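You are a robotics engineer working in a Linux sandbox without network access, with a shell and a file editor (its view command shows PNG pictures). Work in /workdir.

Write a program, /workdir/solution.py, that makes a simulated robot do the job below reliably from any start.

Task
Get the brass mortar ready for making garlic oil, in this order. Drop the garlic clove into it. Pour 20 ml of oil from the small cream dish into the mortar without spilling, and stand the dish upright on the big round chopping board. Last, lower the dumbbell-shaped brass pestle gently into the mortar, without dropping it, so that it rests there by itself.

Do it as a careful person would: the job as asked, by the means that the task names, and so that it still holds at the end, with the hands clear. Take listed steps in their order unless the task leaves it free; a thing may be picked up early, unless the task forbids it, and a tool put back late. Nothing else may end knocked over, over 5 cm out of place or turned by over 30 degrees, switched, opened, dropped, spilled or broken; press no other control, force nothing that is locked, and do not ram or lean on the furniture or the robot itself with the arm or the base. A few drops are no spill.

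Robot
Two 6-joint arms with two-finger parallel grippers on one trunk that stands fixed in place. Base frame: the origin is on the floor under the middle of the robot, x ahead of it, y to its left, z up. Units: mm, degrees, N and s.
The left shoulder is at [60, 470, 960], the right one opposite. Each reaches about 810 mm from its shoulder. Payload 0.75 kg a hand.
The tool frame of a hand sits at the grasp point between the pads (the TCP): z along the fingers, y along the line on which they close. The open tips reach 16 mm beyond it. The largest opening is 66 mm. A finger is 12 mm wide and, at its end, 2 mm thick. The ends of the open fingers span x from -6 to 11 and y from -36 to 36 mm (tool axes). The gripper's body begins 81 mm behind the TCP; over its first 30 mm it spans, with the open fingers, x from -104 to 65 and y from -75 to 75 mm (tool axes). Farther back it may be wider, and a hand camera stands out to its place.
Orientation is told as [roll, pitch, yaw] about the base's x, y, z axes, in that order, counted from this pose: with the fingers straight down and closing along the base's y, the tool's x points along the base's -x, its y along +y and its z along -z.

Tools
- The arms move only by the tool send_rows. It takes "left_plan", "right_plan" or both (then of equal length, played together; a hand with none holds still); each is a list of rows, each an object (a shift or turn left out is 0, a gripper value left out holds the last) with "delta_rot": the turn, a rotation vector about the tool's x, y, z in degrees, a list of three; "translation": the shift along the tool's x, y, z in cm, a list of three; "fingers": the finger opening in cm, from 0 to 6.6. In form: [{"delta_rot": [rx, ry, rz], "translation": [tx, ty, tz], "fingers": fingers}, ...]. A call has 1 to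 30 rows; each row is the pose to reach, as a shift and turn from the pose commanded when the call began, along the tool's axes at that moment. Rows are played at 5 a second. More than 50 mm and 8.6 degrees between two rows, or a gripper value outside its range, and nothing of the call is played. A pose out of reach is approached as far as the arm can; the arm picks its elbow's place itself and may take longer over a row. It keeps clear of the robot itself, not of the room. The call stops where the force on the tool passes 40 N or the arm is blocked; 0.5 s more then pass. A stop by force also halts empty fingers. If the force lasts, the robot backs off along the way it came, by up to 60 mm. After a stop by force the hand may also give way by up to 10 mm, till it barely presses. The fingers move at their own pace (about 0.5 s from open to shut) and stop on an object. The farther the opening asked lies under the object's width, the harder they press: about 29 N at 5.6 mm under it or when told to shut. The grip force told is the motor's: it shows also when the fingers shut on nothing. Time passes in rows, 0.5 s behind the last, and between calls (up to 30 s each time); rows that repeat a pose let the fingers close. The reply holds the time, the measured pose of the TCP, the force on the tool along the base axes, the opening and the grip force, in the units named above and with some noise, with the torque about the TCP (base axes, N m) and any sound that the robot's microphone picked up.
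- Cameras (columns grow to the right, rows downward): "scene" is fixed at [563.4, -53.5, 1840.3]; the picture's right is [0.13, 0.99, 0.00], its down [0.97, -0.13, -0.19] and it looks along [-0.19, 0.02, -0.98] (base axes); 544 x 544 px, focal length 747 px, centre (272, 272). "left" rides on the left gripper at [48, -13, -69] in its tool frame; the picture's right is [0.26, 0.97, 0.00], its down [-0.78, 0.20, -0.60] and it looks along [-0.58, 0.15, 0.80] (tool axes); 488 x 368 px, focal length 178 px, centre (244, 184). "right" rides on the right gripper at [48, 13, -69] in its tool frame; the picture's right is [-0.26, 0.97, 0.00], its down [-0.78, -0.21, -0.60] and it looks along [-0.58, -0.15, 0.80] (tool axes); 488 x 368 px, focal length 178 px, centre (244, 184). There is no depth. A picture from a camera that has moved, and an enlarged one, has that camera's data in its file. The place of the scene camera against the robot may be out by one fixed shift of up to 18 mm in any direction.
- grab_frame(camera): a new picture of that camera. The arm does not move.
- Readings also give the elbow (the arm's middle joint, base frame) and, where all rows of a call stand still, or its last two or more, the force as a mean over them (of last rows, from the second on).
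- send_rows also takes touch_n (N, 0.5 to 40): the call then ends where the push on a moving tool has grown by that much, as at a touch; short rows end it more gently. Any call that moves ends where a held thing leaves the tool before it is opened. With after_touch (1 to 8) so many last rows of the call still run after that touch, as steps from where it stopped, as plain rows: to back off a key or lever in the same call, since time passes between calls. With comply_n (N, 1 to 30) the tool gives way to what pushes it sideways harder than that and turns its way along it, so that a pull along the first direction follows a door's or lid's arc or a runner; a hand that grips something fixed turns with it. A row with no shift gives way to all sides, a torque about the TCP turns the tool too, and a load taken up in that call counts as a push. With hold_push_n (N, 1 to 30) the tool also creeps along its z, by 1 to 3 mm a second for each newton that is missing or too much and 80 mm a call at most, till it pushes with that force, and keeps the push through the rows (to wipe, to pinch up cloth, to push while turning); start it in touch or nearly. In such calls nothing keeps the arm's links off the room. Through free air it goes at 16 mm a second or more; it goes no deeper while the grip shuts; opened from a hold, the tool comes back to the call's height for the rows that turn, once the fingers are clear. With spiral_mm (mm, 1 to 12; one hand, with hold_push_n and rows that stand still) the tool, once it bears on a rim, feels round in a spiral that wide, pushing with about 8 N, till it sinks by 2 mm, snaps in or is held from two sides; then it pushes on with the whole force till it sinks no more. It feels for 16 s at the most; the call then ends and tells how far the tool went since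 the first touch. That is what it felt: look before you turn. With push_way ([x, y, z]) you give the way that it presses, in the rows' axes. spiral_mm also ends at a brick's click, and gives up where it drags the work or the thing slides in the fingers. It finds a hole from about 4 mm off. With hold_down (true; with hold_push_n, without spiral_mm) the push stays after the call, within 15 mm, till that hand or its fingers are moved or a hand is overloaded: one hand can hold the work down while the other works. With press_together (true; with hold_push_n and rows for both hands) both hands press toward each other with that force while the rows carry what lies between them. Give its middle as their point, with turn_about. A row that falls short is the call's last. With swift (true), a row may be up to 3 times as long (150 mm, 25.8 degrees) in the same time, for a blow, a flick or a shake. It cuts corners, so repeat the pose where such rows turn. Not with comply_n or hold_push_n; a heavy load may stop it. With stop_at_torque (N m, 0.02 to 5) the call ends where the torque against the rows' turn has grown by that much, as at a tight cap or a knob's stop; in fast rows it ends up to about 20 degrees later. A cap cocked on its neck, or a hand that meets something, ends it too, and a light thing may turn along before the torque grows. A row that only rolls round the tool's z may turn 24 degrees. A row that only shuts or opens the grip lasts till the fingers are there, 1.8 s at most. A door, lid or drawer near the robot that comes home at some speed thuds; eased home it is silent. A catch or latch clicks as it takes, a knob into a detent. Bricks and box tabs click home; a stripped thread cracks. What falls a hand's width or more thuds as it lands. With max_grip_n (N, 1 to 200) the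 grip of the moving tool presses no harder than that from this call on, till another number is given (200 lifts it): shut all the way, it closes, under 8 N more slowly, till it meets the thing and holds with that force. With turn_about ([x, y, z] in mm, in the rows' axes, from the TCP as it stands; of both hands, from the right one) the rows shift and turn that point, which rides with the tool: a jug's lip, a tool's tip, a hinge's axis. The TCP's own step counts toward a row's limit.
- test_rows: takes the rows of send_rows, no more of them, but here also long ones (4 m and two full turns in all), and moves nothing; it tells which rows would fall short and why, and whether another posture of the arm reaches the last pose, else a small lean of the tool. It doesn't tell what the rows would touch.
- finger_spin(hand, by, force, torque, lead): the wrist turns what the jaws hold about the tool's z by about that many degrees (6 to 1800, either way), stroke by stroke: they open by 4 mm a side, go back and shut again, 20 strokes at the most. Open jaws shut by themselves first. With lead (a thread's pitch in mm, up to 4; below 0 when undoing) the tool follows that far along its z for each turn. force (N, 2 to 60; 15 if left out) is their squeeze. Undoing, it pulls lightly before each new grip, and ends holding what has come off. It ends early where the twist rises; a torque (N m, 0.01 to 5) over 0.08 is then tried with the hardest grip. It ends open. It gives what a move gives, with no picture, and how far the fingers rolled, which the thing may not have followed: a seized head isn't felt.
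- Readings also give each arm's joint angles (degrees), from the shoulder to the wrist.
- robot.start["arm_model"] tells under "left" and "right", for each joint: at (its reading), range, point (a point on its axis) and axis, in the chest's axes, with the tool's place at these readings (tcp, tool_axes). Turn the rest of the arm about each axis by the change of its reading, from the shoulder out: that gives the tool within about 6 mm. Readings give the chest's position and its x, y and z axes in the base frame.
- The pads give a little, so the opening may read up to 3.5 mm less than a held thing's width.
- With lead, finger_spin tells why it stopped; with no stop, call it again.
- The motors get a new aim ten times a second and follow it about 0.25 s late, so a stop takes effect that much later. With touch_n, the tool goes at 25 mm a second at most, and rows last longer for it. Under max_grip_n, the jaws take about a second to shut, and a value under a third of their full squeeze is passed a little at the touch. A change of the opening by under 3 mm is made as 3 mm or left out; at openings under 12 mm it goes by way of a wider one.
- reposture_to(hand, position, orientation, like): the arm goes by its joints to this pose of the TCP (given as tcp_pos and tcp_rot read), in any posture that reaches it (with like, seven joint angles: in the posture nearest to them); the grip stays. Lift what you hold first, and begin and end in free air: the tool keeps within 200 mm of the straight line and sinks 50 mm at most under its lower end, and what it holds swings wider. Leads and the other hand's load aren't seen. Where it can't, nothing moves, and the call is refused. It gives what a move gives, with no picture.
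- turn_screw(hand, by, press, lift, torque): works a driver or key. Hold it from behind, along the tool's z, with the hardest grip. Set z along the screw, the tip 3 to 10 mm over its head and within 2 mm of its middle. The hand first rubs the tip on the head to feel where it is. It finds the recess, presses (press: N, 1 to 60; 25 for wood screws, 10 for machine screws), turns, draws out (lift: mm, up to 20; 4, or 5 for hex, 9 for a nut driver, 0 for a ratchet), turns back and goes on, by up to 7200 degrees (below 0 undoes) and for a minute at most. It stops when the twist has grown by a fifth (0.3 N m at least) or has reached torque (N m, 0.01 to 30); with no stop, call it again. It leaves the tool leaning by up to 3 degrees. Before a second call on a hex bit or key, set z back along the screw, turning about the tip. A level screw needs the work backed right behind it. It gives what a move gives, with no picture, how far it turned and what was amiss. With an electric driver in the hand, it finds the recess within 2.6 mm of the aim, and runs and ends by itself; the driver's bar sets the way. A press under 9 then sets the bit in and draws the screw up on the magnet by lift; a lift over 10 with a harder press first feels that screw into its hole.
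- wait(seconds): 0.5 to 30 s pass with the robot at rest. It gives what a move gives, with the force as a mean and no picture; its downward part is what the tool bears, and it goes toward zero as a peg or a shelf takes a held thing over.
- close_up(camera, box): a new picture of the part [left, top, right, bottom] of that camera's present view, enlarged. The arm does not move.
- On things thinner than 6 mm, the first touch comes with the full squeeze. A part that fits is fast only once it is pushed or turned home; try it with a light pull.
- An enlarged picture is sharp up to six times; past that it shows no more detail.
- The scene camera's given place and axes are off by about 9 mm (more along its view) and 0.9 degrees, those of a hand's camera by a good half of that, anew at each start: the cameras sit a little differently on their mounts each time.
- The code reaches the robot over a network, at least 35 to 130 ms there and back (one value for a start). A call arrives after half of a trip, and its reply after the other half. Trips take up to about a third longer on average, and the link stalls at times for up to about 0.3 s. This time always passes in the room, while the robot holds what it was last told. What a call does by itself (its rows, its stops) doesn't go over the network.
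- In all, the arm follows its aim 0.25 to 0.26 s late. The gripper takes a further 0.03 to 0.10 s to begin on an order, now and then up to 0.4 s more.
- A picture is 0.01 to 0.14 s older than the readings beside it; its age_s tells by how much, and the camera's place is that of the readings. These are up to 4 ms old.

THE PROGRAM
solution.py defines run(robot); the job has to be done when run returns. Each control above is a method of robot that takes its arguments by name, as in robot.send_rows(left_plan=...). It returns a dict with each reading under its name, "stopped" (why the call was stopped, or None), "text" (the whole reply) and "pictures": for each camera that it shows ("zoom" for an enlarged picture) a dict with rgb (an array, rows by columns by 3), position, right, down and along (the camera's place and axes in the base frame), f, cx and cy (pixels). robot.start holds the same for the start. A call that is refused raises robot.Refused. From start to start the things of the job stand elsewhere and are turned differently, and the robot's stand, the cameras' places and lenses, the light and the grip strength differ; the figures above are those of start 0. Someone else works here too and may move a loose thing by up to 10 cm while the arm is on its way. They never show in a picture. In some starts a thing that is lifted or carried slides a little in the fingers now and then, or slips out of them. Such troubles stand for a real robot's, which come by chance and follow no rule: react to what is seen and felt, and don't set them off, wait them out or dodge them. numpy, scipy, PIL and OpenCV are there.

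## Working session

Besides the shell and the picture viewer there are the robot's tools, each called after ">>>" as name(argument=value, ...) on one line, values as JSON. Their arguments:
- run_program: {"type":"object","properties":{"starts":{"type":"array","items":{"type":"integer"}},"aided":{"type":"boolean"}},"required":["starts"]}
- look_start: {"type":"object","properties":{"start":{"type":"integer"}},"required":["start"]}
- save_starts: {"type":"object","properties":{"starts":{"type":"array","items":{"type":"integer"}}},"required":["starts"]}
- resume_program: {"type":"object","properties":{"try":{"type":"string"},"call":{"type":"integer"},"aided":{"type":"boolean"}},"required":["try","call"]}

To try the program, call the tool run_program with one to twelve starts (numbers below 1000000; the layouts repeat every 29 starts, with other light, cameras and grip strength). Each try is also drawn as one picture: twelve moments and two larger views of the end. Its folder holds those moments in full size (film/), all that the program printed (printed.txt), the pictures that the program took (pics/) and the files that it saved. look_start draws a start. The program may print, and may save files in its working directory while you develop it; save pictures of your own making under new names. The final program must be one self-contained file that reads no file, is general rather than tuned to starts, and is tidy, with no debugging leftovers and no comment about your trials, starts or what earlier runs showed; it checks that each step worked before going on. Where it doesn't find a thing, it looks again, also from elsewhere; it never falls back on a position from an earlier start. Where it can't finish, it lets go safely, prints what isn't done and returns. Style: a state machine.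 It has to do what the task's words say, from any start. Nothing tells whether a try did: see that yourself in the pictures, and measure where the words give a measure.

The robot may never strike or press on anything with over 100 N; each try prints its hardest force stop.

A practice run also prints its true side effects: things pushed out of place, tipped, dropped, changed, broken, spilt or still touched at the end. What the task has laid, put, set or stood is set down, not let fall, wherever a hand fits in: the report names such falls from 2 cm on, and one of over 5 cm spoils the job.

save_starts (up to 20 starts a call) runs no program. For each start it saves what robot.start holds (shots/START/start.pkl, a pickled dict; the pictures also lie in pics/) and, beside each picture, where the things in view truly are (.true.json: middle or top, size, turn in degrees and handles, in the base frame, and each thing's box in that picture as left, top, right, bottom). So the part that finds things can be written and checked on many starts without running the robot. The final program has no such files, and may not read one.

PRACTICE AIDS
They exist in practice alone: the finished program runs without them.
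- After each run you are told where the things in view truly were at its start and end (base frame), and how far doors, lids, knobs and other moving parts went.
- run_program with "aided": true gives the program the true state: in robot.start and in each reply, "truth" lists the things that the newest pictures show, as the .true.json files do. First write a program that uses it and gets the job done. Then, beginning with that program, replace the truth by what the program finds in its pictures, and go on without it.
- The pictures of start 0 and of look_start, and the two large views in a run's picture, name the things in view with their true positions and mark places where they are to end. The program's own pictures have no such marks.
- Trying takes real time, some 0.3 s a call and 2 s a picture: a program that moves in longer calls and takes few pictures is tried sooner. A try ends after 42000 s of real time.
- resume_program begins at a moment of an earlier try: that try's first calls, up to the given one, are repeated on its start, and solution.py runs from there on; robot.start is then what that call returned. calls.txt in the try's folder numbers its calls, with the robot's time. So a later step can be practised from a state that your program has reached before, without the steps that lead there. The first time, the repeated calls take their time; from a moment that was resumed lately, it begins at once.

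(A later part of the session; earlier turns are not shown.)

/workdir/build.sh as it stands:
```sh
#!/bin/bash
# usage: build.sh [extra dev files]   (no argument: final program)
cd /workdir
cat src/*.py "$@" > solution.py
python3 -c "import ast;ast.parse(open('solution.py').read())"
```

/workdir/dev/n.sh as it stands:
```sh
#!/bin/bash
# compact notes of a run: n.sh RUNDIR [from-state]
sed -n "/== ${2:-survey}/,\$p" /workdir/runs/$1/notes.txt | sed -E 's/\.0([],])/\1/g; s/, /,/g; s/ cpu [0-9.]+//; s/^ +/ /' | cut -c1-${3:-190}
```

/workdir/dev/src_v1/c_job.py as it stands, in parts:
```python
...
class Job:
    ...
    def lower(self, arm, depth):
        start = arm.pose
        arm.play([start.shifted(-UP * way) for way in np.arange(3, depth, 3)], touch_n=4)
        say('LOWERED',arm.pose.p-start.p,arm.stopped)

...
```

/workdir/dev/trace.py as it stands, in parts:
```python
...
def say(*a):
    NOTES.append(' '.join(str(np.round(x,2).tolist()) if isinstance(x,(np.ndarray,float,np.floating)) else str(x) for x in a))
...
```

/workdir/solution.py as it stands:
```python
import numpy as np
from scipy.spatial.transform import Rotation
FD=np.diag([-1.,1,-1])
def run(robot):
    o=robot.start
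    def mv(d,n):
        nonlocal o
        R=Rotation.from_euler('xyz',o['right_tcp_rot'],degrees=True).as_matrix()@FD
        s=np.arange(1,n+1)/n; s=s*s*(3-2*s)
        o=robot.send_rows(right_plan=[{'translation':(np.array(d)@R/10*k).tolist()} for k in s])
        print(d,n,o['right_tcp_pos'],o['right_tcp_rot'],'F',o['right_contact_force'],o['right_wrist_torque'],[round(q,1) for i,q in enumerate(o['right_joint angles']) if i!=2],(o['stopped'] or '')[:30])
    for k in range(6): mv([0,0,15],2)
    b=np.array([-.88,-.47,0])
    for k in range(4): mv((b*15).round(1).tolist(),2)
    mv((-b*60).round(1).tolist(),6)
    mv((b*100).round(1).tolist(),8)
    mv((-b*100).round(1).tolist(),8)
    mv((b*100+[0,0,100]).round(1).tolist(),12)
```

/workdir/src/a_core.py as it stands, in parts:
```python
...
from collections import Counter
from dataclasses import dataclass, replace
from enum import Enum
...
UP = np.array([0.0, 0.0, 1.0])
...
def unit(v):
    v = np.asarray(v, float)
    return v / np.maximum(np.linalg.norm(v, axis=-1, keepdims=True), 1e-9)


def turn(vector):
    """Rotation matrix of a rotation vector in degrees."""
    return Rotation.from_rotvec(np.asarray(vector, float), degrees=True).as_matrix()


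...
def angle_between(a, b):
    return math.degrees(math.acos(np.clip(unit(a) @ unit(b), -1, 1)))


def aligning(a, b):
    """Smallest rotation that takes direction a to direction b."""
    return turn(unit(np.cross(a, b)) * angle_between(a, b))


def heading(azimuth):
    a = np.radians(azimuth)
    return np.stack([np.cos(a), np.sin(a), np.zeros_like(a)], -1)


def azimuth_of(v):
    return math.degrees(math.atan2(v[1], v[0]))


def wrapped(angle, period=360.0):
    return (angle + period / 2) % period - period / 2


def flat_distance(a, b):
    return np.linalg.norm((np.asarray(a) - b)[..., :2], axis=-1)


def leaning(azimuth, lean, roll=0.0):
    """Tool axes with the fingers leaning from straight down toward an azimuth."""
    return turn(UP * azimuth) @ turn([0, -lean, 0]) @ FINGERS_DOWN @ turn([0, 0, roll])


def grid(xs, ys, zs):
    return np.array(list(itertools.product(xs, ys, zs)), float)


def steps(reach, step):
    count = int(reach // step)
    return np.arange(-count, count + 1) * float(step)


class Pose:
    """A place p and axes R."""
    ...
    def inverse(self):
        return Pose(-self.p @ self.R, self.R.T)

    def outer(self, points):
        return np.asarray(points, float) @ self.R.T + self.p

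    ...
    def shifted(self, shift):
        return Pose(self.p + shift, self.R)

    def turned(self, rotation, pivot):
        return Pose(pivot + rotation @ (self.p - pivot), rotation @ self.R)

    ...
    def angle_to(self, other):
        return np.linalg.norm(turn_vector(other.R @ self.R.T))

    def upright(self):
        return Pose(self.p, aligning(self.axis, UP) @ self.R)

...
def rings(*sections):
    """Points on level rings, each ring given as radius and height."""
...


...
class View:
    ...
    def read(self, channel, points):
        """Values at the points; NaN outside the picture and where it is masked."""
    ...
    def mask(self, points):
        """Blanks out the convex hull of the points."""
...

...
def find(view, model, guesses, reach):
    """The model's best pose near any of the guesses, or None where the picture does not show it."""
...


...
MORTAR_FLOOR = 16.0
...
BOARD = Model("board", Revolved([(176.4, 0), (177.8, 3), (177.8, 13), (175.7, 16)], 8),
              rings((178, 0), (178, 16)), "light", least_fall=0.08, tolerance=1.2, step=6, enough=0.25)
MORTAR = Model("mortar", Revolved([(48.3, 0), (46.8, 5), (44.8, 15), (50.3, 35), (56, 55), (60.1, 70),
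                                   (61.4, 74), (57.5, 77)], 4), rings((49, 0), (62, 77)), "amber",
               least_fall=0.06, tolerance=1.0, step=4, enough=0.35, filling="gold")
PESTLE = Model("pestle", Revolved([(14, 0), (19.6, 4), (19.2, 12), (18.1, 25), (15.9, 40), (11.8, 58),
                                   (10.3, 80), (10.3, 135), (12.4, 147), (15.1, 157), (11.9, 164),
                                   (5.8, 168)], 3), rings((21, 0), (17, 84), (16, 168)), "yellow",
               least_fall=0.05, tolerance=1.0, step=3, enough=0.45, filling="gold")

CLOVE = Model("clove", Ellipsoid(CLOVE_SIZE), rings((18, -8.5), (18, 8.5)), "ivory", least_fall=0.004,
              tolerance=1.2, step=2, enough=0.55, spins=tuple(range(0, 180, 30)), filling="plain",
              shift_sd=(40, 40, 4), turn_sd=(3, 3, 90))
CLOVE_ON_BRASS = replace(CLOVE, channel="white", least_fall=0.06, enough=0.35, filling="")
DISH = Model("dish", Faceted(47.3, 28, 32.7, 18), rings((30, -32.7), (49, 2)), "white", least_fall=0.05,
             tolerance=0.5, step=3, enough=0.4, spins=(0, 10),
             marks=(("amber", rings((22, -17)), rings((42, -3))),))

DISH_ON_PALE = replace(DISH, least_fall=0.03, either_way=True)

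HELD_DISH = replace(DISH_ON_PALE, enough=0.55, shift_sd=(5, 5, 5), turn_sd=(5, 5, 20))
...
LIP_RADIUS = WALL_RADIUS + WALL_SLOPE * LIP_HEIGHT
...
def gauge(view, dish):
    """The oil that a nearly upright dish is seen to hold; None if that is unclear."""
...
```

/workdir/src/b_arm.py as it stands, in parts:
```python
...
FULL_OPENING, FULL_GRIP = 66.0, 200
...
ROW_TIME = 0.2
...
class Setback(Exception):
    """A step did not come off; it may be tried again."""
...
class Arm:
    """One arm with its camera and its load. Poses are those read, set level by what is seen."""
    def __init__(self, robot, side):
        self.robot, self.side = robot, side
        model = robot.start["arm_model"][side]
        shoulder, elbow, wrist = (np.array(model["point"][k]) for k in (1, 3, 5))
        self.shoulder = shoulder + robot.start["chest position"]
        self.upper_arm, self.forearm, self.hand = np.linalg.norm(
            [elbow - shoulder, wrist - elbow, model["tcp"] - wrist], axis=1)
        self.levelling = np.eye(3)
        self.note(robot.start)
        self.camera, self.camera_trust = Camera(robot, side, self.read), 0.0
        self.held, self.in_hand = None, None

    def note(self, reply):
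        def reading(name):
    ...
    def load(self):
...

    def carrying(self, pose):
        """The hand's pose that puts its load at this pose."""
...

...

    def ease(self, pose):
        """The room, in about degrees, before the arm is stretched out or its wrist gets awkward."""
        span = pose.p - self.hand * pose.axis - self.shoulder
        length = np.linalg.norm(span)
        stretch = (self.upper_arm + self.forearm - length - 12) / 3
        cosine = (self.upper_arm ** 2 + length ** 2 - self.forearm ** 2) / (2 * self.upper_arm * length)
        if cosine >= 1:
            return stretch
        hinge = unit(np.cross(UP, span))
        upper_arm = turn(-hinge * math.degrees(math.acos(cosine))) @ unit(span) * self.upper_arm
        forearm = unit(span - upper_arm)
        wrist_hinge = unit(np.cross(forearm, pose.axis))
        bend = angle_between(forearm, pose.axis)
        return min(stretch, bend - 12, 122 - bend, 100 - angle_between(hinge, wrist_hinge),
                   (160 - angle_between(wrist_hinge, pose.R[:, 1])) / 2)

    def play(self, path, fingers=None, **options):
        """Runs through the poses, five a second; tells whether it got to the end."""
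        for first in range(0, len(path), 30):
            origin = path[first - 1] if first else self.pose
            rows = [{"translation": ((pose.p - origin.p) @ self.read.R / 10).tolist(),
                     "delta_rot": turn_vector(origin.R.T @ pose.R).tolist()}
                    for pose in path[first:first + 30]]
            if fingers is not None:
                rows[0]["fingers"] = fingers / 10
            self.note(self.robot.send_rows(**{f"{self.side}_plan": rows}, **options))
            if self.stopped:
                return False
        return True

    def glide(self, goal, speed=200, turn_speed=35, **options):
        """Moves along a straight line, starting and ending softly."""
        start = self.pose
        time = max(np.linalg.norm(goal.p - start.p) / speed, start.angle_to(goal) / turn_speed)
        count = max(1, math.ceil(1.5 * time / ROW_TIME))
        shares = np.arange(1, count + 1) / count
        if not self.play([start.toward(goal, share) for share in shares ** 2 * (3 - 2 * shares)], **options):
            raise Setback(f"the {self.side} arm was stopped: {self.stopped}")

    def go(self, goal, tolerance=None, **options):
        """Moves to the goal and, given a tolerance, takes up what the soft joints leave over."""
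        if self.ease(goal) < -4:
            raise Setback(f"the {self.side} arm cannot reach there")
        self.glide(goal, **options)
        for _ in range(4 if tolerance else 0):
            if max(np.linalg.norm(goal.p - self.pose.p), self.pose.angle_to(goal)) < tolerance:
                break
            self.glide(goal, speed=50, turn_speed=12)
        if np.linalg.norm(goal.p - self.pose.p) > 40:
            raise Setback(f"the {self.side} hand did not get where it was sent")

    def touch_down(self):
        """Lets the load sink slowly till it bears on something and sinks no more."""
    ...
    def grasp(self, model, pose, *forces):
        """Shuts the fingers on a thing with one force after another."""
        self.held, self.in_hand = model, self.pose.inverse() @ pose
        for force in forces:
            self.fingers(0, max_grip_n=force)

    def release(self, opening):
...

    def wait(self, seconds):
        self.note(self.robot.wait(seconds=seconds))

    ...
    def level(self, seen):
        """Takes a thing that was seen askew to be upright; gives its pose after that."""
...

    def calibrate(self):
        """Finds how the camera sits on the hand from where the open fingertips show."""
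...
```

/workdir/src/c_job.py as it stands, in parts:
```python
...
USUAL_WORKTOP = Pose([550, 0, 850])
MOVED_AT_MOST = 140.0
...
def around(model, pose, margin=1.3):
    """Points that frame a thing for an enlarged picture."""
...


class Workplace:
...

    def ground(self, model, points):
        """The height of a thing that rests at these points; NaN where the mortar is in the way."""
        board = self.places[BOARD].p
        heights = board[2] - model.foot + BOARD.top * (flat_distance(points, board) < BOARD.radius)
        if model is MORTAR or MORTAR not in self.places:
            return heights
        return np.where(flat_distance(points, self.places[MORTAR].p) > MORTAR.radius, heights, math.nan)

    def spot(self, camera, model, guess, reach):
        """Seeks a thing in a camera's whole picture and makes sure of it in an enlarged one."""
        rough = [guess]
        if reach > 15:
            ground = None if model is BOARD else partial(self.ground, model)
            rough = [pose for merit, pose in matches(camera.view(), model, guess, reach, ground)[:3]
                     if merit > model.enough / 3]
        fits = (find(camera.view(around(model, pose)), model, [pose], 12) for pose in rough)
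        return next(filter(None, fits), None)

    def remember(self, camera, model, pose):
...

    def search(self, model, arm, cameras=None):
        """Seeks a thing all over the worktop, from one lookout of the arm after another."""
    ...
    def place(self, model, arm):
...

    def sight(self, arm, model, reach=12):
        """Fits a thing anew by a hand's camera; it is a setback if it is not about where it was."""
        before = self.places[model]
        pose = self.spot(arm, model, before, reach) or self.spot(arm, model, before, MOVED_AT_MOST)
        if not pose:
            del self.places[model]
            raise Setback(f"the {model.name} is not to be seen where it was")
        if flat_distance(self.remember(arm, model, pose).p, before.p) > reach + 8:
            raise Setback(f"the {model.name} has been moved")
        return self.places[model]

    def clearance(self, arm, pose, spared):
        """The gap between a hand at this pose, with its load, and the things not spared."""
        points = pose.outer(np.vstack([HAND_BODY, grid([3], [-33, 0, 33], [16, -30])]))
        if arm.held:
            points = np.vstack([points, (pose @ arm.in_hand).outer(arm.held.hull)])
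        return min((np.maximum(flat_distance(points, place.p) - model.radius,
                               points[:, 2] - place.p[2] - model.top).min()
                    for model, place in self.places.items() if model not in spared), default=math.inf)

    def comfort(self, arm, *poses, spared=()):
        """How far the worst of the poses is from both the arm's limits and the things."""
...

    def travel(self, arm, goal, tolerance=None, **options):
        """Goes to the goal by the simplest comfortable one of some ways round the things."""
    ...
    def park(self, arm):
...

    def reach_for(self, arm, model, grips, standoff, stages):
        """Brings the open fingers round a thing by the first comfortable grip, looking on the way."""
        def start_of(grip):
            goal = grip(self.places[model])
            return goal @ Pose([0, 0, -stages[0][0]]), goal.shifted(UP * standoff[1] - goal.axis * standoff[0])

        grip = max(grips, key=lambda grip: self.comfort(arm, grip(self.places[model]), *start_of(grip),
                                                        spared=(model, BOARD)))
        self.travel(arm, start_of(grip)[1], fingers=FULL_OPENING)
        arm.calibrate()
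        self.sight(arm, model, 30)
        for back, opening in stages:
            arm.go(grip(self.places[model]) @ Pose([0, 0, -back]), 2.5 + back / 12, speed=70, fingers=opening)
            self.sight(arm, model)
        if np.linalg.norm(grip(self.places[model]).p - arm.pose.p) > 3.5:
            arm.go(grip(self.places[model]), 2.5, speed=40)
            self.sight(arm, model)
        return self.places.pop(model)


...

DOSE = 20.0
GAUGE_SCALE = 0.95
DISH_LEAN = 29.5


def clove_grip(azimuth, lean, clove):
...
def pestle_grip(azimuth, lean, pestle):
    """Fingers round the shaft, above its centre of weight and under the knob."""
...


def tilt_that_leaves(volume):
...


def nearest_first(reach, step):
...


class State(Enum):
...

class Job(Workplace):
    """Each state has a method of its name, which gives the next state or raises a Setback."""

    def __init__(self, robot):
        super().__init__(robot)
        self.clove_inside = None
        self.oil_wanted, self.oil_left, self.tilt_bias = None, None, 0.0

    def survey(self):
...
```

```bash
cd /workdir; cp -r src dev/src_v2; python3 - <<'E'
import re
def sub(path, old, new, count=1):
    s=open(path).read(); assert old in s,(path,old); open(path,'w').write(s.replace(old,new,count))
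A,B,C='src/a_core.py','src/b_arm.py','src/c_job.py'
sub(A,'tolerance=1.0, step=3, enough=0.45, filling="gold")','tolerance=1.0, step=3, enough=0.5, filling="gold")')
sub(A,'DISH_ON_PALE = replace(DISH, least_fall=0.03, either_way=True)','DISH_ON_PALE = replace(DISH, least_fall=0.03, enough=0.3, either_way=True)')
# ---- arm
s=open(B).read()
i,j=s.index('    def ease(self, pose):'),s.index('    def play(self')
s=s[:i]+'''    def swung(self, pose, rise):
        """The pose raised mainly from the shoulder, where a far-reaching arm feels least friction."""
        out = pose.p - self.shoulder
        tilt = unit(np.cross(out, UP)) * math.degrees(0.6 * rise / np.linalg.norm(out))
        return Pose(pose.p + UP * rise, turn(tilt) @ pose.R)

    def span(self, pose):
        """From the shoulder to the wrist."""
        return pose.p - self.hand * pose.axis - self.shoulder

    def elbow(self, pose):
        """The angle by which the elbow is bent."""
        square = np.sum(self.span(pose) ** 2) - self.upper_arm ** 2 - self.forearm ** 2
        return math.degrees(math.acos(np.clip(square / (2 * self.upper_arm * self.forearm), -1, 1)))

    def ease(self, pose):
        """The room, in about degrees, before the arm is stretched out or its wrist gets awkward."""
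        span, elbow = self.span(pose), self.elbow(pose)
        stretch = (self.upper_arm + self.forearm - np.linalg.norm(span) - 20) / 4
        hinge = unit(np.cross(UP, span))
        forearm = turn(hinge * elbow / 2) @ span
        wrist_hinge = unit(np.cross(forearm, pose.axis))
        bend = angle_between(forearm, pose.axis)
        return min(stretch, bend - 12, 122 - bend, 100 - angle_between(hinge, wrist_hinge),
                   (160 - angle_between(wrist_hinge, pose.R[:, 1])) / 2)

'''+s[j:]
i,j=s.index('    def glide(self'),s.index('    def go(self')
s=s[:i]+'''    def glide(self, goal, speed=200, turn_speed=35, **options):
        """Moves along a straight line, starting and ending softly; the slower, the more stretched."""
        start = self.pose
        elbows = sorted(map(self.elbow, (start, goal)))
        time = max(np.linalg.norm(goal.p - start.p) / speed, start.angle_to(goal) / turn_speed,
                   (elbows[1] - elbows[0]) / np.interp(elbows[0], (45, 90), (12, 45)))
        count = max(1, math.ceil(1.5 * time / self.pace / ROW_TIME))
        shares = np.arange(1, count + 1) / count
        if not self.play([start.toward(goal, share) for share in shares ** 2 * (3 - 2 * shares)], **options):
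            self.pace = max(self.pace * 0.6, 0.3)
            raise Setback(f"the {self.side} arm met too much force or was blocked")

'''+s[j:]
s=s.replace('''        self.held, self.in_hand = None, None

    def note''','''        self.held, self.in_hand, self.taken_at = None, None, None
        self.pace = 1.0

    def note''')
s=s.replace('''        self.held, self.in_hand = model, self.pose.inverse() @ pose
''','''        self.held, self.in_hand, self.taken_at = model, self.pose.inverse() @ pose, pose
''')
s=s.replace('''    def wait(self, seconds):''','''    def check_hold(self, least, most):
        """It is a setback unless the fingers stand as far apart as the load should keep them."""
        if not least < self.opening < most:
            name = self.held.name
            self.release(min(self.opening + 25, FULL_OPENING))
            raise Setback(f"the {name} is not in the fingers")

    def wait(self, seconds):''')
open(B,'w').write(s)
E
python3 - <<'E'
s=open('/workdir/src/c_job.py').read()
def rep(old,new):
    global s
    assert old in s, old
    s=s.replace(old,new,1)
def between(a,b,new):
    global s
    i=s.index(a); j=s.index(b,i) if b else len(s); s=s[:i]+new+s[j:]
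between('    def ground(self','    def spot(self','''    def ground(self, model, points):
        """The height of a thing that rests at these points, on the board or beside it."""
        board = self.places[BOARD].p
        return board[2] - model.foot + BOARD.top * (flat_distance(points, board) < BOARD.radius)

    def free_ground(self, model, points):
        """The same, but NaN where the mortar or the dish stands."""
        heights = self.ground(model, points)
        for other in {MORTAR, DISH} & set(self.places) if model in (CLOVE, PESTLE) else ():
            heights[flat_distance(points, self.places[other].p) < other.radius] = math.nan
        return heights

''')
rep('partial(self.ground, model)','partial(self.free_ground, model)')
rep('''    def clearance(self''','''    def align(self, arm, model, reach):
        """Shifts the scene camera's frame so that it sees a thing where this hand does."""
        seen = self.places[model]
        shift = self.sight(arm, model, reach).p - seen.p
        self.scene.shift += shift
        for other in self.places.keys() - {model}:
            self.places[other] = self.places[other].shifted(shift)

    def clearance(self''')
rep('''    def reach_for(self''','''    def back_off(self, arm):
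        """Draws an empty hand up and away from whatever it is near."""
        if arm.pose.p[2] < self.places.get(BOARD, USUAL_WORKTOP).p[2] + 170:
            arm.go(arm.pose.shifted(UP * 45 - arm.pose.axis * 25), speed=50)
            arm.go(arm.pose.shifted(UP * 30 - arm.pose.axis * 50), speed=80)

    def put_back(self, arm):
        """Sets a hand's load down where it was taken."""
        spot = arm.taken_at
        self.travel(arm, arm.carrying(spot.shifted(UP * 25)), 8, speed=50, turn_speed=12)
        arm.touch_down()
        arm.release(min(arm.opening + 35, FULL_OPENING))

    def reach_for(self''')
between('class Job(Workplace):',None,'''WHILE_HOLDING = {CLOVE: State.DROP_CLOVE, DISH: State.POUR, PESTLE: State.SET_PESTLE}
WITH_EMPTY_HANDS = {State.DROP_CLOVE: State.CHECK_CLOVE, State.CHECK_CLOVE: State.PICK_CLOVE,
                    State.POUR: State.PICK_DISH, State.SET_DISH: State.CHECK_DISH,
                    State.CHECK_DISH: State.PICK_DISH, State.SET_PESTLE: State.CHECK_PESTLE,
                    State.CHECK_PESTLE: State.PICK_PESTLE}


class Job(Workplace):
    """Each state has a method of its name, which gives the next state or raises a Setback."""

    def __init__(self, robot):
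        super().__init__(robot)
        self.troubles = (Setback, robot.Refused)
        self.clove_inside = None
        self.oil_poured, self.oil_left, self.tilt_bias = 0.0, None, 0.0

    def work(self):
        state, setbacks = State.SURVEY, Counter()
        while state is not State.DONE:
            say('==',state.name.lower())
            try:
                state = getattr(self, state.name.lower())()
            except self.troubles as trouble:
                print(f"Could not {state.value}: {trouble}.")
                say('!!',trouble)
                setbacks[state] += 1
                if setbacks[state] > RETRIES:
                    return self.give_up(state)
                state = self.recover(state)
        print(f"Done: the mortar holds the clove, {self.oil_poured:.1f} ml of oil and the pestle.")

    def recover(self, state):
        """The state to go on from after a setback."""
        held = self.left.held or self.right.held
        if held:
            return WHILE_HOLDING[held]
        for arm in (self.left, self.right):
            with suppress(*self.troubles):
                self.back_off(arm)
        return WITH_EMPTY_HANDS.get(state, state)

    def give_up(self, state):
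        for arm in (self.left, self.right):
            for _ in range(2):
                with suppress(*self.troubles):
                    if arm.held:
                        self.put_back(arm)
                    self.back_off(arm)
        states = list(State)
        print("Not done:", "; ".join(left.value for left in states[states.index(state):-1]) + ".")

    def survey(self):
        for model in (BOARD, MORTAR, DISH, PESTLE):
            self.place(model, self.right)
        arm, board = self.left, self.places[BOARD]
        azimuth = arm.bearing(board.p)
        self.travel(arm, Pose(board.p - heading(azimuth) * 130 + UP * 180, leaning(azimuth, 12)),
                    fingers=FULL_OPENING)
        arm.calibrate()
        self.align(arm, BOARD, 60)
        return State.PICK_CLOVE

    # -- the clove

    def pick_clove(self):
        arm = self.left
        clove = self.places.get(CLOVE) or self.search(CLOVE, arm, (arm, self.scene))
        along = azimuth_of(clove.R[:, 0])
        ends = sorted((along, along + 180), key=lambda end: abs(wrapped(end - arm.bearing(clove.p))))
        grips = [partial(clove_grip, end, lean) for end in ends for lean in (25, 15, 5, -5, -15, -25)]
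        arm.grasp(CLOVE, self.reach_for(arm, CLOVE, grips, (75, 0), [(30, 50), (0, 50)]), 7)
        arm.check_hold(*CLOVE_HELD)
        arm.go(arm.pose.shifted(UP * 60), 12, speed=80)
        arm.check_hold(*CLOVE_HELD)
        return State.DROP_CLOVE

    def drop_clove(self):
        arm = self.left
        azimuth = arm.bearing(self.place(MORTAR, arm).p)

        def over(lean, beyond, height):
            point = self.places[MORTAR].p + heading(azimuth) * beyond + UP * (MORTAR.top + height)
            return Pose(point - leaning(azimuth, lean) @ arm.in_hand.p, leaning(azimuth, lean))

        stages = (-55, 65), (-10, 35), (15, 6)
        lean = max(range(33, 58, 3), key=lambda lean: self.comfort(
            arm, *[over(lean, *stage) for stage in stages], spared=(MORTAR,)))
        self.travel(arm, over(lean, *stages[0]), 12)
        arm.check_hold(*CLOVE_HELD)
        self.sight(arm, MORTAR, 30)
        arm.go(over(lean, *stages[1]), 6, speed=80)
        self.sight(arm, MORTAR)
        arm.go(over(lean, *stages[2]), 4, speed=60)
        arm.release(34)
        arm.go(arm.pose.shifted(UP * 60 - heading(azimuth) * 30), speed=100)
        return State.CHECK_CLOVE

    def look_inside(self, camera):
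        """Notes where the clove lies in the mortar; tells whether it was seen there."""
        view = camera.view(around(MORTAR, self.places[MORTAR], 1.2))
        mortar = find(view, MORTAR, [self.places[MORTAR]], 15)
        clove = mortar and find(view, CLOVE_ON_BRASS, [mortar @ Pose(UP * (MORTAR_FLOOR - CLOVE.foot))], 33)
        if clove:
            self.clove_inside = clove.shifted(-mortar.p)
        return bool(clove)

    def check_clove(self):
        arm = self.left
        mortar = self.place(MORTAR, arm)
        azimuth = arm.bearing(mortar.p)
        above = mortar.p - heading(azimuth) * 25 + UP * 140
        views = [Pose(above, leaning(azimuth, lean, -90)) @ Pose([-15, 0, 0]) for lean in (35, 42, 49)]
        self.travel(arm, max(views, key=partial(self.comfort, arm)), fingers=FULL_OPENING)
        seen = self.look_inside(arm)
        self.park(arm)
        self.recheck(MORTAR, arm)
        if seen or self.look_inside(self.scene):
            return State.PICK_DISH
        raise Setback("the clove is not in the mortar")

    # -- the oil

    def pick_dish(self):
        arm = self.right
        bearing = arm.bearing(self.recheck(DISH, arm).p)
        grips = [partial(dish_grip, bearing + turned) for turned in np.arange(-25, 50, 5)]
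        dish = self.reach_for(arm, DISH, grips, (80, 40), [(45, FULL_OPENING), (20, 26), (0, 26)])
        arm.grasp(DISH, dish, FULL_GRIP)
        self.oil_left = None
        self.feel_dish()
        arm.go(arm.carrying(arm.load.upright().shifted(UP * 45)), 12, speed=40, turn_speed=10)
        self.feel_dish()
        return State.POUR

    def feel_dish(self):
        """Looks how the dish lies in the fingers; gives the picture if it shows that clearly."""
        arm = self.right
        arm.check_hold(*DISH_HELD)
        view = arm.view(around(DISH, arm.load, 1.15), with_load=True)
        dish = find(view, HELD_DISH, [arm.load.turned(turn(arm.pose.axis * twist), arm.pose.p)
                                      for twist in (0, -11, 11)], 6)
        if dish:
            arm.in_hand = arm.pose.inverse() @ dish
        return dish and view

    def measure_oil(self):
        """The volume in the held dish once two looks agree on it; sets the hand level by it too."""
        arm, volumes = self.right, []
        for _ in range(7):
            arm.wait(1.2)
            view = self.feel_dish()
            oil = view and gauge(view, arm.load)
            if oil:
                arm.level(Pose(R=aligning(UP, arm.load.R @ oil.up)))
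                volumes.append(oil.volume)
                if len(volumes) > 1 and abs(volumes[-1] - volumes[-2]) < 0.7:
                    return np.mean(volumes[-2:])
        raise Setback("the level of the oil is not clear")

    def level_dish(self, azimuth):
        """The held dish's axes when it is upright and lies toward this azimuth from the fingers."""
        dish = (Pose(R=leaning(0, DISH_LEAN, 90)) @ self.right.in_hand).upright()
        return turn(UP * (azimuth - azimuth_of(dish.p))) @ dish.R

    def pouring_pose(self, azimuth, side, tilt):
        """The hand's pose with the dish tilted to one side, its lip over the mortar's middle."""
        toward = heading(azimuth + side)
        dish = Pose(-toward * LIP_RADIUS, self.level_dish(azimuth))
        dish = dish.turned(turn(np.cross(UP, toward) * tilt), np.zeros(3))
        lift = MORTAR.top + 14 - dish.outer(DISH.hull)[:, 2].min()
        return self.right.carrying(dish.shifted(self.places[MORTAR].p + toward * 4 + UP * lift))

    def tip(self, way, tilt):
        """Tilts the dish till no more runs out and rights it again; gives the tilt reached."""
        arm = self.right
        arm.glide(self.pouring_pose(*way, tilt - 12).shifted(UP * 10), speed=40, turn_speed=12)
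        self.feel_dish()
        arm.glide(self.pouring_pose(*way, tilt - 2), speed=30, turn_speed=6)
        for _ in range(5):
            if angle_between(arm.load.axis, UP) > tilt - 0.25:
                break
            arm.glide(self.pouring_pose(*way, tilt), speed=20, turn_speed=3)
        arm.wait(2)
        reached = angle_between(arm.load.axis, UP)
        arm.glide(self.pouring_pose(*way, 0).shifted(UP * 40), speed=40, turn_speed=12)
        return reached

    def pour(self):
        if self.oil_poured > DOSE - DOSE_SLACK:
            return State.SET_DISH
        arm = self.right
        bearing = arm.bearing(self.place(MORTAR, arm).p)
        way = max(((bearing + turned, side) for side in (90, 75, 60) for turned in nearest_first(40, 5)),
                  key=lambda way: self.comfort(arm, self.pouring_pose(*way, 0).shifted(UP * 30),
                                               self.pouring_pose(*way, 33), spared=(MORTAR,)))
        self.travel(arm, self.pouring_pose(*way, 0).shifted(UP * 40), speed=70, turn_speed=15)
        self.feel_dish()
        self.sight(arm, MORTAR, 30)
        reached = None
        for _ in range(9):
            arm.go(self.pouring_pose(*way, 0).shifted(UP * 40), 12, speed=40, turn_speed=10)
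            self.sight(arm, MORTAR)
            before, self.oil_left = self.oil_left, self.measure_oil()
            run_out = 0 if before is None else before - self.oil_left
            self.oil_poured += run_out * GAUGE_SCALE
            say('POURED',self.oil_poured,'left',self.oil_left,'tilt',reached,'bias',self.tilt_bias)
            if self.oil_poured > DOSE - DOSE_SLACK:
                return State.SET_DISH
            if reached:
                self.tilt_bias = reached - tilt_that_leaves(self.oil_left) if run_out > 1.5 else self.tilt_bias + 1
            wanted = (DOSE - self.oil_poured) / GAUGE_SCALE
            portion = wanted if wanted < 4 else 0.7 * wanted
            reached = self.tip(way, tilt_that_leaves(self.oil_left - portion) + self.tilt_bias)
        raise Setback("too little oil has run out")

    def set_dish(self):
        arm = self.right
        board, mortar = self.places[BOARD], self.place(MORTAR, arm)

        def over(spot, turned, height):
            return arm.carrying(Pose(spot + UP * height, self.level_dish(arm.bearing(spot) + turned)))

        spots = board.p + grid(steps(120, 12), steps(120, 12), [0])
        spots[:, 2] = mortar.p[2] - self.ground(MORTAR, mortar.p) + self.ground(DISH, board.p)
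        spots = spots[(flat_distance(spots, board.p) < BOARD.radius - DISH.radius - 6)
                      & (flat_distance(spots, mortar.p) > MORTAR.radius + DISH.radius + 15)]
        way = max(itertools.product(sorted(spots, key=partial(flat_distance, board.p)), nearest_first(20, 10)),
                  key=lambda way: self.comfort(arm, over(*way, 20), spared=(BOARD,)))
        say('set',way[0]-mortar.p,way[1],self.comfort(arm, over(*way, 20), spared=(BOARD,)))
        self.travel(arm, over(*way, 45), speed=70, turn_speed=15)
        self.feel_dish()
        arm.go(over(*way, 18), 5, speed=40, turn_speed=15)
        self.feel_dish()
        arm.touch_down()
        self.feel_dish()
        say('dish rests',arm.load.p-way[0],angle_between(arm.load.axis,UP))
        if abs(arm.load.p[2] - way[0][2]) > 15:
            raise Setback("the dish has not come to rest at the height of the board")
        self.places[DISH] = arm.load.upright()
        arm.release(38)
        arm.go(arm.swung(arm.pose, 60).shifted(-arm.pose.axis * 15), speed=50)
        return State.CHECK_DISH

    def check_dish(self):
        arm = self.right
        guess = self.places.get(DISH)
        dish = guess and self.spot(arm, DISH_ON_PALE, guess, 12)
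        if not dish:
            self.park(arm)
            dish = self.spot(self.scene, DISH_ON_PALE, self.places[BOARD], BOARD.radius)
        if not dish or flat_distance(dish.p, self.places[BOARD].p) > BOARD.radius - 33:
            self.places.pop(DISH, None)
            raise Setback("the dish is not standing on the board")
        self.places[DISH] = dish
        return State.PICK_PESTLE

    # -- the pestle

    def pick_pestle(self):
        arm = self.right
        mortar = self.place(MORTAR, arm)
        azimuth = arm.bearing(mortar.p)
        leans = sorted(range(47, 69, 3), key=lambda lean: -arm.ease(
            pestle_grip(azimuth, lean, mortar.shifted(UP * (MORTAR_FLOOR + 20)))))
        self.travel(arm, pestle_grip(azimuth, leans[0], mortar.shifted(UP * 40 - heading(azimuth) * 120)),
                    fingers=FULL_OPENING)
        self.recheck(MORTAR, arm)
        self.align(arm, MORTAR, 30)
        bearing = arm.bearing(self.recheck(PESTLE, arm).p)
        grips = [partial(pestle_grip, bearing + turned, lean)
                 for lean in leans[:2] for turned in nearest_first(20, 10)]
        pestle = self.reach_for(arm, PESTLE, grips, (110, 0), [(50, FULL_OPENING), (0, FULL_OPENING)])
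        arm.grasp(PESTLE, pestle, 7, FULL_GRIP)
        self.feel_pestle()
        return State.SET_PESTLE

    def feel_pestle(self):
        """Looks how the pestle hangs in the fingers."""
        arm = self.right
        arm.check_hold(*PESTLE_HELD)
        pestle = find(arm.view(with_load=True), PESTLE, [arm.load @ Pose(-UP * slid) for slid in (0, 12)], 9)
        if pestle:
            arm.in_hand = arm.pose.inverse() @ pestle

    def pestle_spot(self):
        """The place on the mortar's floor nearest to its middle that keeps clear of the clove."""
        clove = self.clove_inside.outer(grid([-7, 0, 7], [0], [0]))
        offset = max(rings((0, 0), (5, 0), (9, 0), (13, 0)), key=lambda at: min(flat_distance(clove, at).min(), 37))
        return self.places[MORTAR].p + offset + UP * MORTAR_FLOOR

    def set_pestle(self):
        arm = self.right
        self.recheck(MORTAR, arm)
        self.look_inside(self.scene)
        spot, foot = self.pestle_spot(), arm.load.p
        inward = np.clip(flat_distance(foot, arm.shoulder) - flat_distance(spot, arm.shoulder), -30, 25)
        clear = MORTAR.top - MORTAR_FLOOR + 28

        def over(point, height):
            axes = turn(UP * (arm.bearing(point) - arm.bearing(arm.load.p))) @ arm.load.upright().R
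            return arm.carrying(arm.swung(Pose([*point[:2], spot[2]], axes), height))

        arm.go(over(foot, clear + max(0, 20 + 3 * inward)), 12, speed=70)
        self.feel_pestle()
        self.travel(arm, over(spot, clear + max(0, -3 * inward)), speed=70, turn_speed=20)
        self.feel_pestle()
        if not self.spot(self.scene, MORTAR, self.places[MORTAR], 10):
            del self.places[MORTAR]
            raise Setback("the mortar is not to be seen where it was")
        arm.go(over(spot, clear - 15), 9, speed=50)
        arm.go(over(spot, 22), 6, speed=50)
        arm.touch_down()
        self.feel_pestle()
        say('pestle foot',arm.load.p-spot,'spot',spot-self.places[MORTAR].p,'clove',self.clove_inside.p,'tilt',angle_between(arm.load.axis,UP))
        if arm.load.p[2] - spot[2] > 35:
            raise Setback("the pestle has not gone down into the mortar")
        arm.release(FULL_OPENING)
        arm.go(arm.swung(arm.pose, 30).shifted(-heading(arm.bearing(spot)) * 130), speed=60)
        return State.CHECK_PESTLE

    def check_pestle(self):
        """Looks for the pestle's upper part rising out of the mortar, upright or leaning."""
        arm = self.right
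        mortar = self.recheck(MORTAR, arm)
        view = arm.view()
        view.mask(mortar.outer(MORTAR.hull))
        floor = mortar.p + UP * MORTAR_FLOOR
        guesses = [Pose(floor)] + [Pose(floor, turn(heading(azimuth) * lean))
                                   for lean in (14, 26, 38) for azimuth in range(0, 360, 24)]
        seen = any(find(view, PESTLE, [guess], 21) for guess in guesses)
        self.park(arm)
        if not seen:
            raise Setback("the pestle is not in the mortar")
        return State.DONE


def run(robot):
    Job(robot).work()
''')
rep('''    def sight(self''','''    def recheck(self, model, arm):
        """A thing's place as the scene camera shows it now, else as it was last seen."""
        before = self.place(model, arm)
        pose = (self.spot(self.scene, model, before, 15)
                or self.spot(self.scene, model, before, MOVED_AT_MOST))
        return self.remember(self.scene, model, pose) if pose else before

    def sight(self''')
rep('''DOSE = 20.0
''','''RETRIES = 4
DOSE, DOSE_SLACK = 20.0, 1.0
''')
rep('''DISH_LEAN = 29.5
''','''DISH_LEAN = 29.5
CLOVE_HELD, DISH_HELD, PESTLE_HELD = (9, 36), (0.8, 12), (12, 40)
''')
open('/workdir/src/c_job.py','w').write(s)
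a=open('/workdir/src/a_core.py').read().replace('from dataclasses import','from contextlib import suppress\nfrom dataclasses import',1); open('/workdir/src/a_core.py','w').write(a)
E
cd /workdir; ./build.sh dev/trace.py; python3 - <<'E'
import sys,pickle,numpy as np,importlib.util
sys.path.insert(0,'/workdir')
import solution as S
class R: pass
r=R(); r.start=pickle.load(open('/workdir/shots/1/start.pkl','rb'))
old={}; exec(''.join(open('/workdir/dev/src_v2/'+f).read() for f in ('a_core.py','b_arm.py')),old)
a=S.Arm(r,'right'); b=old['Arm'](r,'right'); print(a.upper_arm,a.forearm,a.hand)
for lean in (30,47,53,56,59,62,68):
    p=S.pestle_grip(43,lean,S.Pose([545,-5,902])); print(lean,round(a.ease(p),1),round(b.ease(p),1),round(a.elbow(p)))
E
```

```text
305.83613259391046 299.9950666261031 199.71061564173297
30 -8.0 -8.0 0
47 6.3 11.1 45
53 11.0 17.3 53
56 12.3 12.0 57
59 6.9 6.6 60
62 1.7 1.4 63
68 -8.4 -8.8 68
```

```bash
cd /workdir; python3 - <<'E'
s=open('src/c_job.py').read()
s=s.replace("self.travel(arm, over(spot, clear + max(0, -3 * inward)), speed=70, turn_speed=20)","arm.go(over(spot, clear + max(0, -3 * inward)), speed=70, turn_speed=20)")
open('src/c_job.py','w').write(s)
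E
./build.sh dev/trace.py
```

```text
(no output)
```

>>> run_program(starts=[0,1,2,3], aided=true)

```text
start 0: the program ran to its end; ended at 195 s after 148 calls; force stops 0; side effects: none; picture: runs/015_start0/film.png
truly, at the start (base frame, mm): garlic clove middle [433.0, 65.0, 874.0], turned -88.0 degrees; brass mortar middle [495.0, -55.0, 905.0], turned -90.0 degrees; oil dish middle [423.0, -219.0, 867.0], turned -95.0 degrees; chopping board middle [535.0, 35.0, 858.0], turned -90.0 degrees; pestle middle [605.0, -200.0, 934.0], turned -90.0 degrees; dish rag middle [429.0, -396.0, 868.0], its own corners [[469.0, -329.0, 854.0], [434.0, -416.0, 853.0], [364.0, -448.0, 826.0], [360.0, -304.0, 844.0]], 32% lying open; chilli squeeze bottle middle [455.0, -498.0, 955.0], turned -90.0 degrees; bag clip middle [611.0, -200.0, 1473.0], turned -90.0 degrees
truly, at the end (base frame, mm): garlic clove middle [476.0, -64.0, 890.0], turned -121.0 degrees; brass mortar middle [495.0, -55.0, 905.0], turned -90.0 degrees; oil dish middle [441.0, 78.0, 883.0], turned -97.0 degrees; chopping board middle [535.0, 35.0, 858.0], turned -90.0 degrees; pestle middle [511.0, -47.0, 966.0], turned -73.0 degrees; chilli squeeze bottle middle [455.0, -498.0, 955.0], turned -90.0 degrees; dish rag middle [429.0, -396.0, 868.0], its own corners [[469.0, -329.0, 854.0], [434.0, -416.0, 853.0], [364.0, -448.0, 826.0], [360.0, -304.0, 844.0]], 32% lying open; water jug middle [645.0, -472.0, 1015.0], turned -90.0 degrees
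truly, parts that move: cabinet drawer slides from 0 (shut) to 260 (open) mm: 0 at the start, 0 to 0 on the way, 0 at the end; tall cabinet door turns from 0 (shut) to 88 (open) degrees: 0 at the start, 0 to 0 on the way, 0 at the end; sink tap knob turns from 0 (shut) to 120 (open) degrees: 0 at the start, 0 to 0 on the way, 0 at the end
Done: the mortar holds the clove, 20.1 ml of oil and the pestle.

start 1: the program ran to its end; ended at 352 s after 212 calls; force stops 0; side effects: none; picture: runs/015_start1/film.png
truly, at the start (base frame, mm): garlic clove middle [483.0, 115.0, 874.0], turned -88.0 degrees; brass mortar middle [545.0, -5.0, 905.0], turned -90.0 degrees; oil dish middle [606.0, -257.0, 867.0], turned 73.0 degrees; chopping board middle [585.0, 85.0, 858.0], turned -90.0 degrees; pestle middle [655.0, -150.0, 934.0], turned -90.0 degrees; dish rag middle [479.0, -346.0, 868.0], its own corners [[519.0, -279.0, 854.0], [484.0, -366.0, 853.0], [414.0, -398.0, 826.0], [410.0, -254.0, 844.0]], 32% lying open
truly, at the end (base frame, mm): garlic clove middle [540.0, -17.0, 890.0], turned -59.0 degrees; brass mortar middle [545.0, -5.0, 905.0], turned -90.0 degrees; oil dish middle [479.0, 106.0, 883.0], turned 119.0 degrees; chopping board middle [585.0, 85.0, 858.0], turned -90.0 degrees; pestle middle [672.0, -157.0, 934.0], turned -111.0 degrees; dish rag middle [479.0, -346.0, 868.0], its own corners [[519.0, -279.0, 854.0], [484.0, -366.0, 853.0], [414.0, -398.0, 826.0], [410.0, -254.0, 844.0]], 32% lying open; water jug middle [695.0, -422.0, 1015.0], turned -90.0 degrees; carrier bag middle [846.0, 30.0, 1236.0], turned -90.0 degrees; chilli squeeze bottle middle [505.0, -448.0, 955.0], turned -90.0 degrees; carrier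 bag middle [856.0, 103.0, 1229.0], turned -77.0 degrees
truly, parts that move: cabinet drawer slides from 0 (shut) to 260 (open) mm: 0 at the start, 0 to 0 on the way, 0 at the end; tall cabinet door turns from 0 (shut) to 88 (open) degrees: 0 at the start, 0 to 0 on the way, 0 at the end
Could not lower the pestle into the mortar: the mortar is not to be seen where it was.
Could not lower the pestle into the mortar: the mortar is not to be seen where it was.
Could not lower the pestle into the mortar: the mortar is not to be seen where it was.
Could not lower the pestle into the mortar: the mortar is not to be seen where it was.
Could not lower the pestle into the mortar: the mortar is not to be seen where it was.
Not done: lower the pestle into the mortar; see the pestle rest in the mortar.

start 2: the program ran to its end; ended at 460 s after 322 calls; force stops 0; side effects: none; picture: runs/015_start2/film.png
truly, at the start (base frame, mm): garlic clove middle [483.0, 65.0, 874.0], turned -88.0 degrees; brass mortar middle [545.0, -55.0, 905.0], turned -90.0 degrees; oil dish middle [487.0, -228.0, 867.0], turned -161.0 degrees; chopping board middle [585.0, 35.0, 858.0], turned -90.0 degrees; pestle middle [655.0, -200.0, 934.0], turned -90.0 degrees; dish rag middle [479.0, -396.0, 868.0], its own corners [[519.0, -329.0, 854.0], [484.0, -416.0, 853.0], [414.0, -448.0, 826.0], [410.0, -304.0, 844.0]], 32% lying open; sink tap knob middle [723.0, 465.0, 1172.0], turned to 0.0 degrees (shut 0.0, open 120.0); chilli squeeze bottle middle [505.0, -498.0, 955.0], turned -90.0 degrees
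truly, at the end (base frame, mm): garlic clove middle [548.0, -27.0, 891.0], turned 165.0 degrees; brass mortar middle [545.0, -55.0, 905.0], turned -90.0 degrees; oil dish middle [455.0, 50.0, 883.0], turned -149.0 degrees; chopping board middle [585.0, 35.0, 858.0], turned -90.0 degrees; pestle middle [522.0, -82.0, 944.0], turned -60.0 degrees; sink tap knob middle [723.0, 465.0, 1172.0], turned to 0.0 degrees (shut 0.0, open 120.0); dish rag middle [479.0, -396.0, 868.0], its own corners [[519.0, -329.0, 854.0], [484.0, -416.0, 853.0], [414.0, -448.0, 826.0], [410.0, -304.0, 844.0]], 32% lying open
truly, parts that move: sink tap knob turns from 0 (shut) to 120 (open) degrees: 0 at the start, 0 to 0 on the way, 0 at the end; cabinet drawer slides from 0 (shut) to 260 (open) mm: 0 at the start, 0 to 0 on the way, 0 at the end; tall cabinet door turns from 0 (shut) to 88 (open) degrees: 0 at the start, 0 to 0 on the way, 0 at the end
Could not pour the oil into the mortar: the level of the oil is not clear.
Could not lower the pestle into the mortar: the pestle has not come to rest on anything.
Could not lower the pestle into the mortar: the pestle has not come to rest on anything.
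Could not lower the pestle into the mortar: the pestle has not come to rest on anything.
Could not lower the pestle into the mortar: the pestle has not come to rest on anything.
Could not see the pestle rest in the mortar: the pestle is not in the mortar.
Could not pick up the pestle: the pestle is nowhere to be seen.
Could not pick up the pestle: the pestle is nowhere to be seen.
Could not pick up the pestle: the pestle is nowhere to be seen.
Could not pick up the pestle: the pestle is nowhere to be seen.
Could not pick up the pestle: the pestle is nowhere to be seen.
Not done: pick up the pestle; lower the pestle into the mortar; see the pestle rest in the mortar.

start 3: the program ran to its end; ended at 246 s after 172 calls; force stops 0; side effects: none; picture: runs/015_start3/film.png
truly, at the start (base frame, mm): garlic clove middle [483.0, 115.0, 874.0], turned -88.0 degrees; brass mortar middle [545.0, -5.0, 905.0], turned -90.0 degrees; oil dish middle [594.0, -273.0, 867.0], turned 174.0 degrees; chopping board middle [585.0, 85.0, 858.0], turned -90.0 degrees; pestle middle [655.0, -150.0, 934.0], turned -90.0 degrees; dish rag middle [479.0, -346.0, 868.0], its own corners [[519.0, -279.0, 854.0], [484.0, -366.0, 853.0], [414.0, -398.0, 826.0], [410.0, -254.0, 844.0]], 32% lying open
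truly, at the end (base frame, mm): garlic clove middle [546.0, -21.0, 890.0], turned 137.0 degrees; brass mortar middle [545.0, -5.0, 905.0], turned -90.0 degrees; oil dish middle [463.0, 100.0, 883.0], turned -138.0 degrees; chopping board middle [585.0, 85.0, 858.0], turned -90.0 degrees; pestle middle [554.0, 11.0, 966.0], turned -73.0 degrees; chilli squeeze bottle middle [505.0, -448.0, 955.0], turned -90.0 degrees; dish rag middle [479.0, -346.0, 868.0], its own corners [[519.0, -279.0, 854.0], [484.0, -366.0, 853.0], [414.0, -398.0, 826.0], [410.0, -254.0, 844.0]], 32% lying open; water jug middle [695.0, -422.0, 1015.0], turned -90.0 degrees; freezer door middle [337.0, -765.0, 1005.0], turned to 0.0 degrees (shut 0.0, open 110.0)
truly, parts that move: cabinet drawer slides from 0 (shut) to 260 (open) mm: 0 at the start, 0 to 0 on the way, 0 at the end; tall cabinet door turns from 0 (shut) to 88 (open) degrees: 0 at the start, 0 to 0 on the way, 0 at the end; freezer door turns from 0 (shut) to 110 (open) degrees: 0 at the start, 0 to 0 on the way, 0 at the end
Done: the mortar holds the clove, 22.3 ml of oil and the pestle.
```

```bash
cd /workdir; ./dev/n.sh 015_start1 pick_pestle 170 | head -48
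```

```text
== pick_pestle
 #123 r n20 d [-42.3,-31.8,-136.1] -> [414.3,-49.4,1030.2] [34.8,-30.7,-8.8] F [11,17.4,2.3] op 65.9 0.1 q [52,11,92,-9,32,56]  t 193.3
 #124 r n10 d [-37,-43,5.6] -> [456.5,-88,1025] [-2.5,-57,45.9] F [12.7,15.2,-0.6] op 65.9 0.2 q [44,9,103,-7,11,6]  t 195.9
 ? #125 mortar reach 12 merit [0.95] [553.1,-0.2,868.8] moved [10.7,4.1,0.9] tilt 0.7
 ? #126 mortar reach 30 merit [0.75] [542.7,-1.5,866.4] moved [-10.4,-1.2,-0] tilt 0.71
 ? #127 mortar reach 12 merit [0.8] [540.9,-3.1,867.7] moved [-1.8,-1.6,1.4] tilt 0.63
 ? #128 pestle reach 12 merit [0.89] [650.1,-145,857.7] moved [-1.5,0.3,5.2] tilt 0.53
 #129 r n4 d [-47.7,-62.4,-16.1] -> [503.3,-125.6,1078.2] [-2.3,-57.8,28.9] F [-5.4,-5.2,-6.5] op 65.9 0.1 q [43,9,93,-34,25,39]  t 198.6
 #130 r n4 d [23.2,-54.2,55.5] -> [557.7,-160.2,1043.3] [-0.9,-58.6,9.5] F [-12.4,-10.4,-2.3] op 65.9 0.0 q [41,17,88,-56,33,69]  t 200.0
 cal right [-3.49,-0.69,7.53] 0.67
 ? #132 pestle reach 30 merit [1] [652.3,-146.9,848.1] moved [2.2,-1.9,-4.4] tilt 0.94
 ? #133 pestle reach 12 merit [0.97] [650.5,-147.1,849.2] moved [-1.8,-0.2,1.1] tilt 0.86
 #134 r n8 d [16.8,1.9,69.3] -> [609.3,-152.1,992.4] [-4,-57.7,12] F [-15.8,-13,-0.9] op 65.9 0.1 q [38,29,79,-57,31,68]  t 203.1
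 ? #135 pestle reach 12 merit [0.89] [647.4,-145.9,852.4] moved [-1.7,-1.3,3.7] tilt 0.9
 #136 r n5 d [-1.7,0.9,46.1] -> [649.1,-145.6,969.4] [-4,-57.1,12] F [-17.9,-12.8,0.5] op 65.9 0.0 q [36,38,68,-51,31,61]  t 204.9
 ? #137 pestle reach 12 merit [0.93] [647.7,-147.1,853.2] moved [-1.9,-1.1,0.1] tilt 1.86
 #138 r n2 d [0,0,0] -> [650.8,-146.5,970] [-3.7,-57.2,11.7] F [-5,-2.5,3.8] op 21.6 7.0 q [35,38,68,-51,31,60]  t 209.4
 #139 r n2 d [0,0,0] -> [650.9,-146.7,970] [-3.5,-57,11.6] F [-10.9,-7.9,1.2] op 21.6 22.2 q [35,38,67,-50,31,60]  t 210.5
 ? #140 pestle reach 9 merit [0.94] [651.8,-147.2,854] moved [-1.2,0.5,0.2] tilt 1.26
== set_pestle
 ? #141 mortar reach 12 merit [0.96] [540.6,-1.4,870.9] moved [0,-0,2.4] tilt 0.67
 ? #142 mortar reach 15 merit [0.96] [540.6,-1.4,871] moved [-0,0,2.4] tilt 0.66
 ? #142 clove reach 33 merit [0.85] [533.7,-14.3,895.4] moved [-6.6,-12.7,-0.1] tilt 0.64
 #143 r n13 d [-93.6,-7.6,-73.8] -> [644.1,-149.7,1043] [-3.4,-58.4,11.5] F [2.9,0.1,-13.7] op 21.6 22.5 q [36,33,63,-43,37,50]  t 214.7
 #144 r n7 d [-37,-3.2,-27.3] -> [639.3,-152.5,1089.7] [-0.1,-62.6,8.9] F [11.5,8.3,-8.2] op 21.6 22.7 q [36,29,63,-43,36,50]  t 216.7
 ? #145 pestle reach 9 merit [0.79] [649.2,-146,976.2] moved [-1.5,1.6,1.8] tilt 4.55
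 #146 r n20 d [10.8,163.9,-80.7] -> [531.6,-6.3,1146] [-1.9,-67.1,25.7] F [-10.4,-14.9,-11.2] op 21.6 21.9 q [52,28,56,-44,40,47]  t 221.7
 ? #147 pestle reach 9 merit [0.78] [548.3,4.9,1033.2] moved [-2.3,-0.9,11.3] tilt 7.32
 ? #148 mortar reach 12 merit [0] [541.5,-1.1,867.9] moved [0.8,0.3,-0.6] tilt 0.32
!! the mortar is not to be seen where it was
== set_pestle
 ? #149 mortar reach 500 merit [0,0,0,0,0,0] [541.7,-2.4,868.5] moved [-38.2,-91.6,16] tilt 0.52
 ? #150 mortar reach 500 merit [0,0,0,0,0] [963.8,-207.3,850.6] moved [383.9,-296.5,-1.9] tilt 0.46
 #151 r n16 d [123.6,-65.4,-249.4] -> [308.4,-175.2,1124.9] [-1.1,-16.4,50.2] F [12.8,12.9,4.4] op 21.6 22.7 q [50,-5,85,-1,84,0]  t 228.1
 ? #152 mortar reach 500 merit [0.94,0,0,0,0] [543.4,-0.9,863.9] moved [-36.5,-90.1,11.4] tilt 0.72
 ? #153 mortar reach 12 merit [0.97] [540.7,-1.4,870.8] moved [-2.7,-0.5,6.9] tilt 0.74
 ? #154 mortar reach 12 merit [0.96] [540.6,-1.4,870.8] moved [-0,-0,2.3] tilt 0.72
 ? #155 mortar reach 15 merit [0.96] [540.6,-1.4,871] moved [-0.1,0,2.4] tilt 0.72
 ? #155 clove reach 33 merit [0.86] [533.7,-14,895.4] moved [-6.6,-12.5,-0.1] tilt 0.67
 #156 r n14 d [105.9,2.9,9.9] -> [241.4,-252.7,1087] [-5.4,-69,54.4] F [7.5,10.1,3.4] op 21.6 22.5 q [53,-52,149,-16,16,15]  t 233.2
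 ? #157 pestle reach 9 merit [0.69] [257.1,-231.8,974.7] moved [-0.4,2.3,-0.3] tilt 11.1
 #158 r n30 d [-122.8,-37.6,182.1] -> [402.7,-117.3,1141.2] [-5.7,-68.2,51.5] F [-9.4,-11.7,-9.3] op 21.6 22.5 q [46,-9,109,-4,12,1]  t 240.4
 #159 r n25 d [-96,-19.8,138.3] -> [531.7,-9.7,1181.3] [-6.8,-67,49.8] F [-20.3,-19.8,-16.6] op 21.6 22.3 q [45,25,56,-4,33,2]  t 246.1
 ? #160 pestle reach 9 merit [0.8] [549.8,5.5,1066.2] moved [1.1,-1.8,9.9] tilt 10.19
 ? #161 mortar reach 12 merit [0.18] [540.5,-1.4,871.3] moved [-0.1,-0.1,2.8] tilt 0.74
!! the mortar is not to be seen where it was
== set_pestle
 ? #162 mortar reach 500 merit [0.2,0,0,0,0] [542.5,-1.1,867.3] moved [-37.4,-90.3,14.8] tilt 1.12
```

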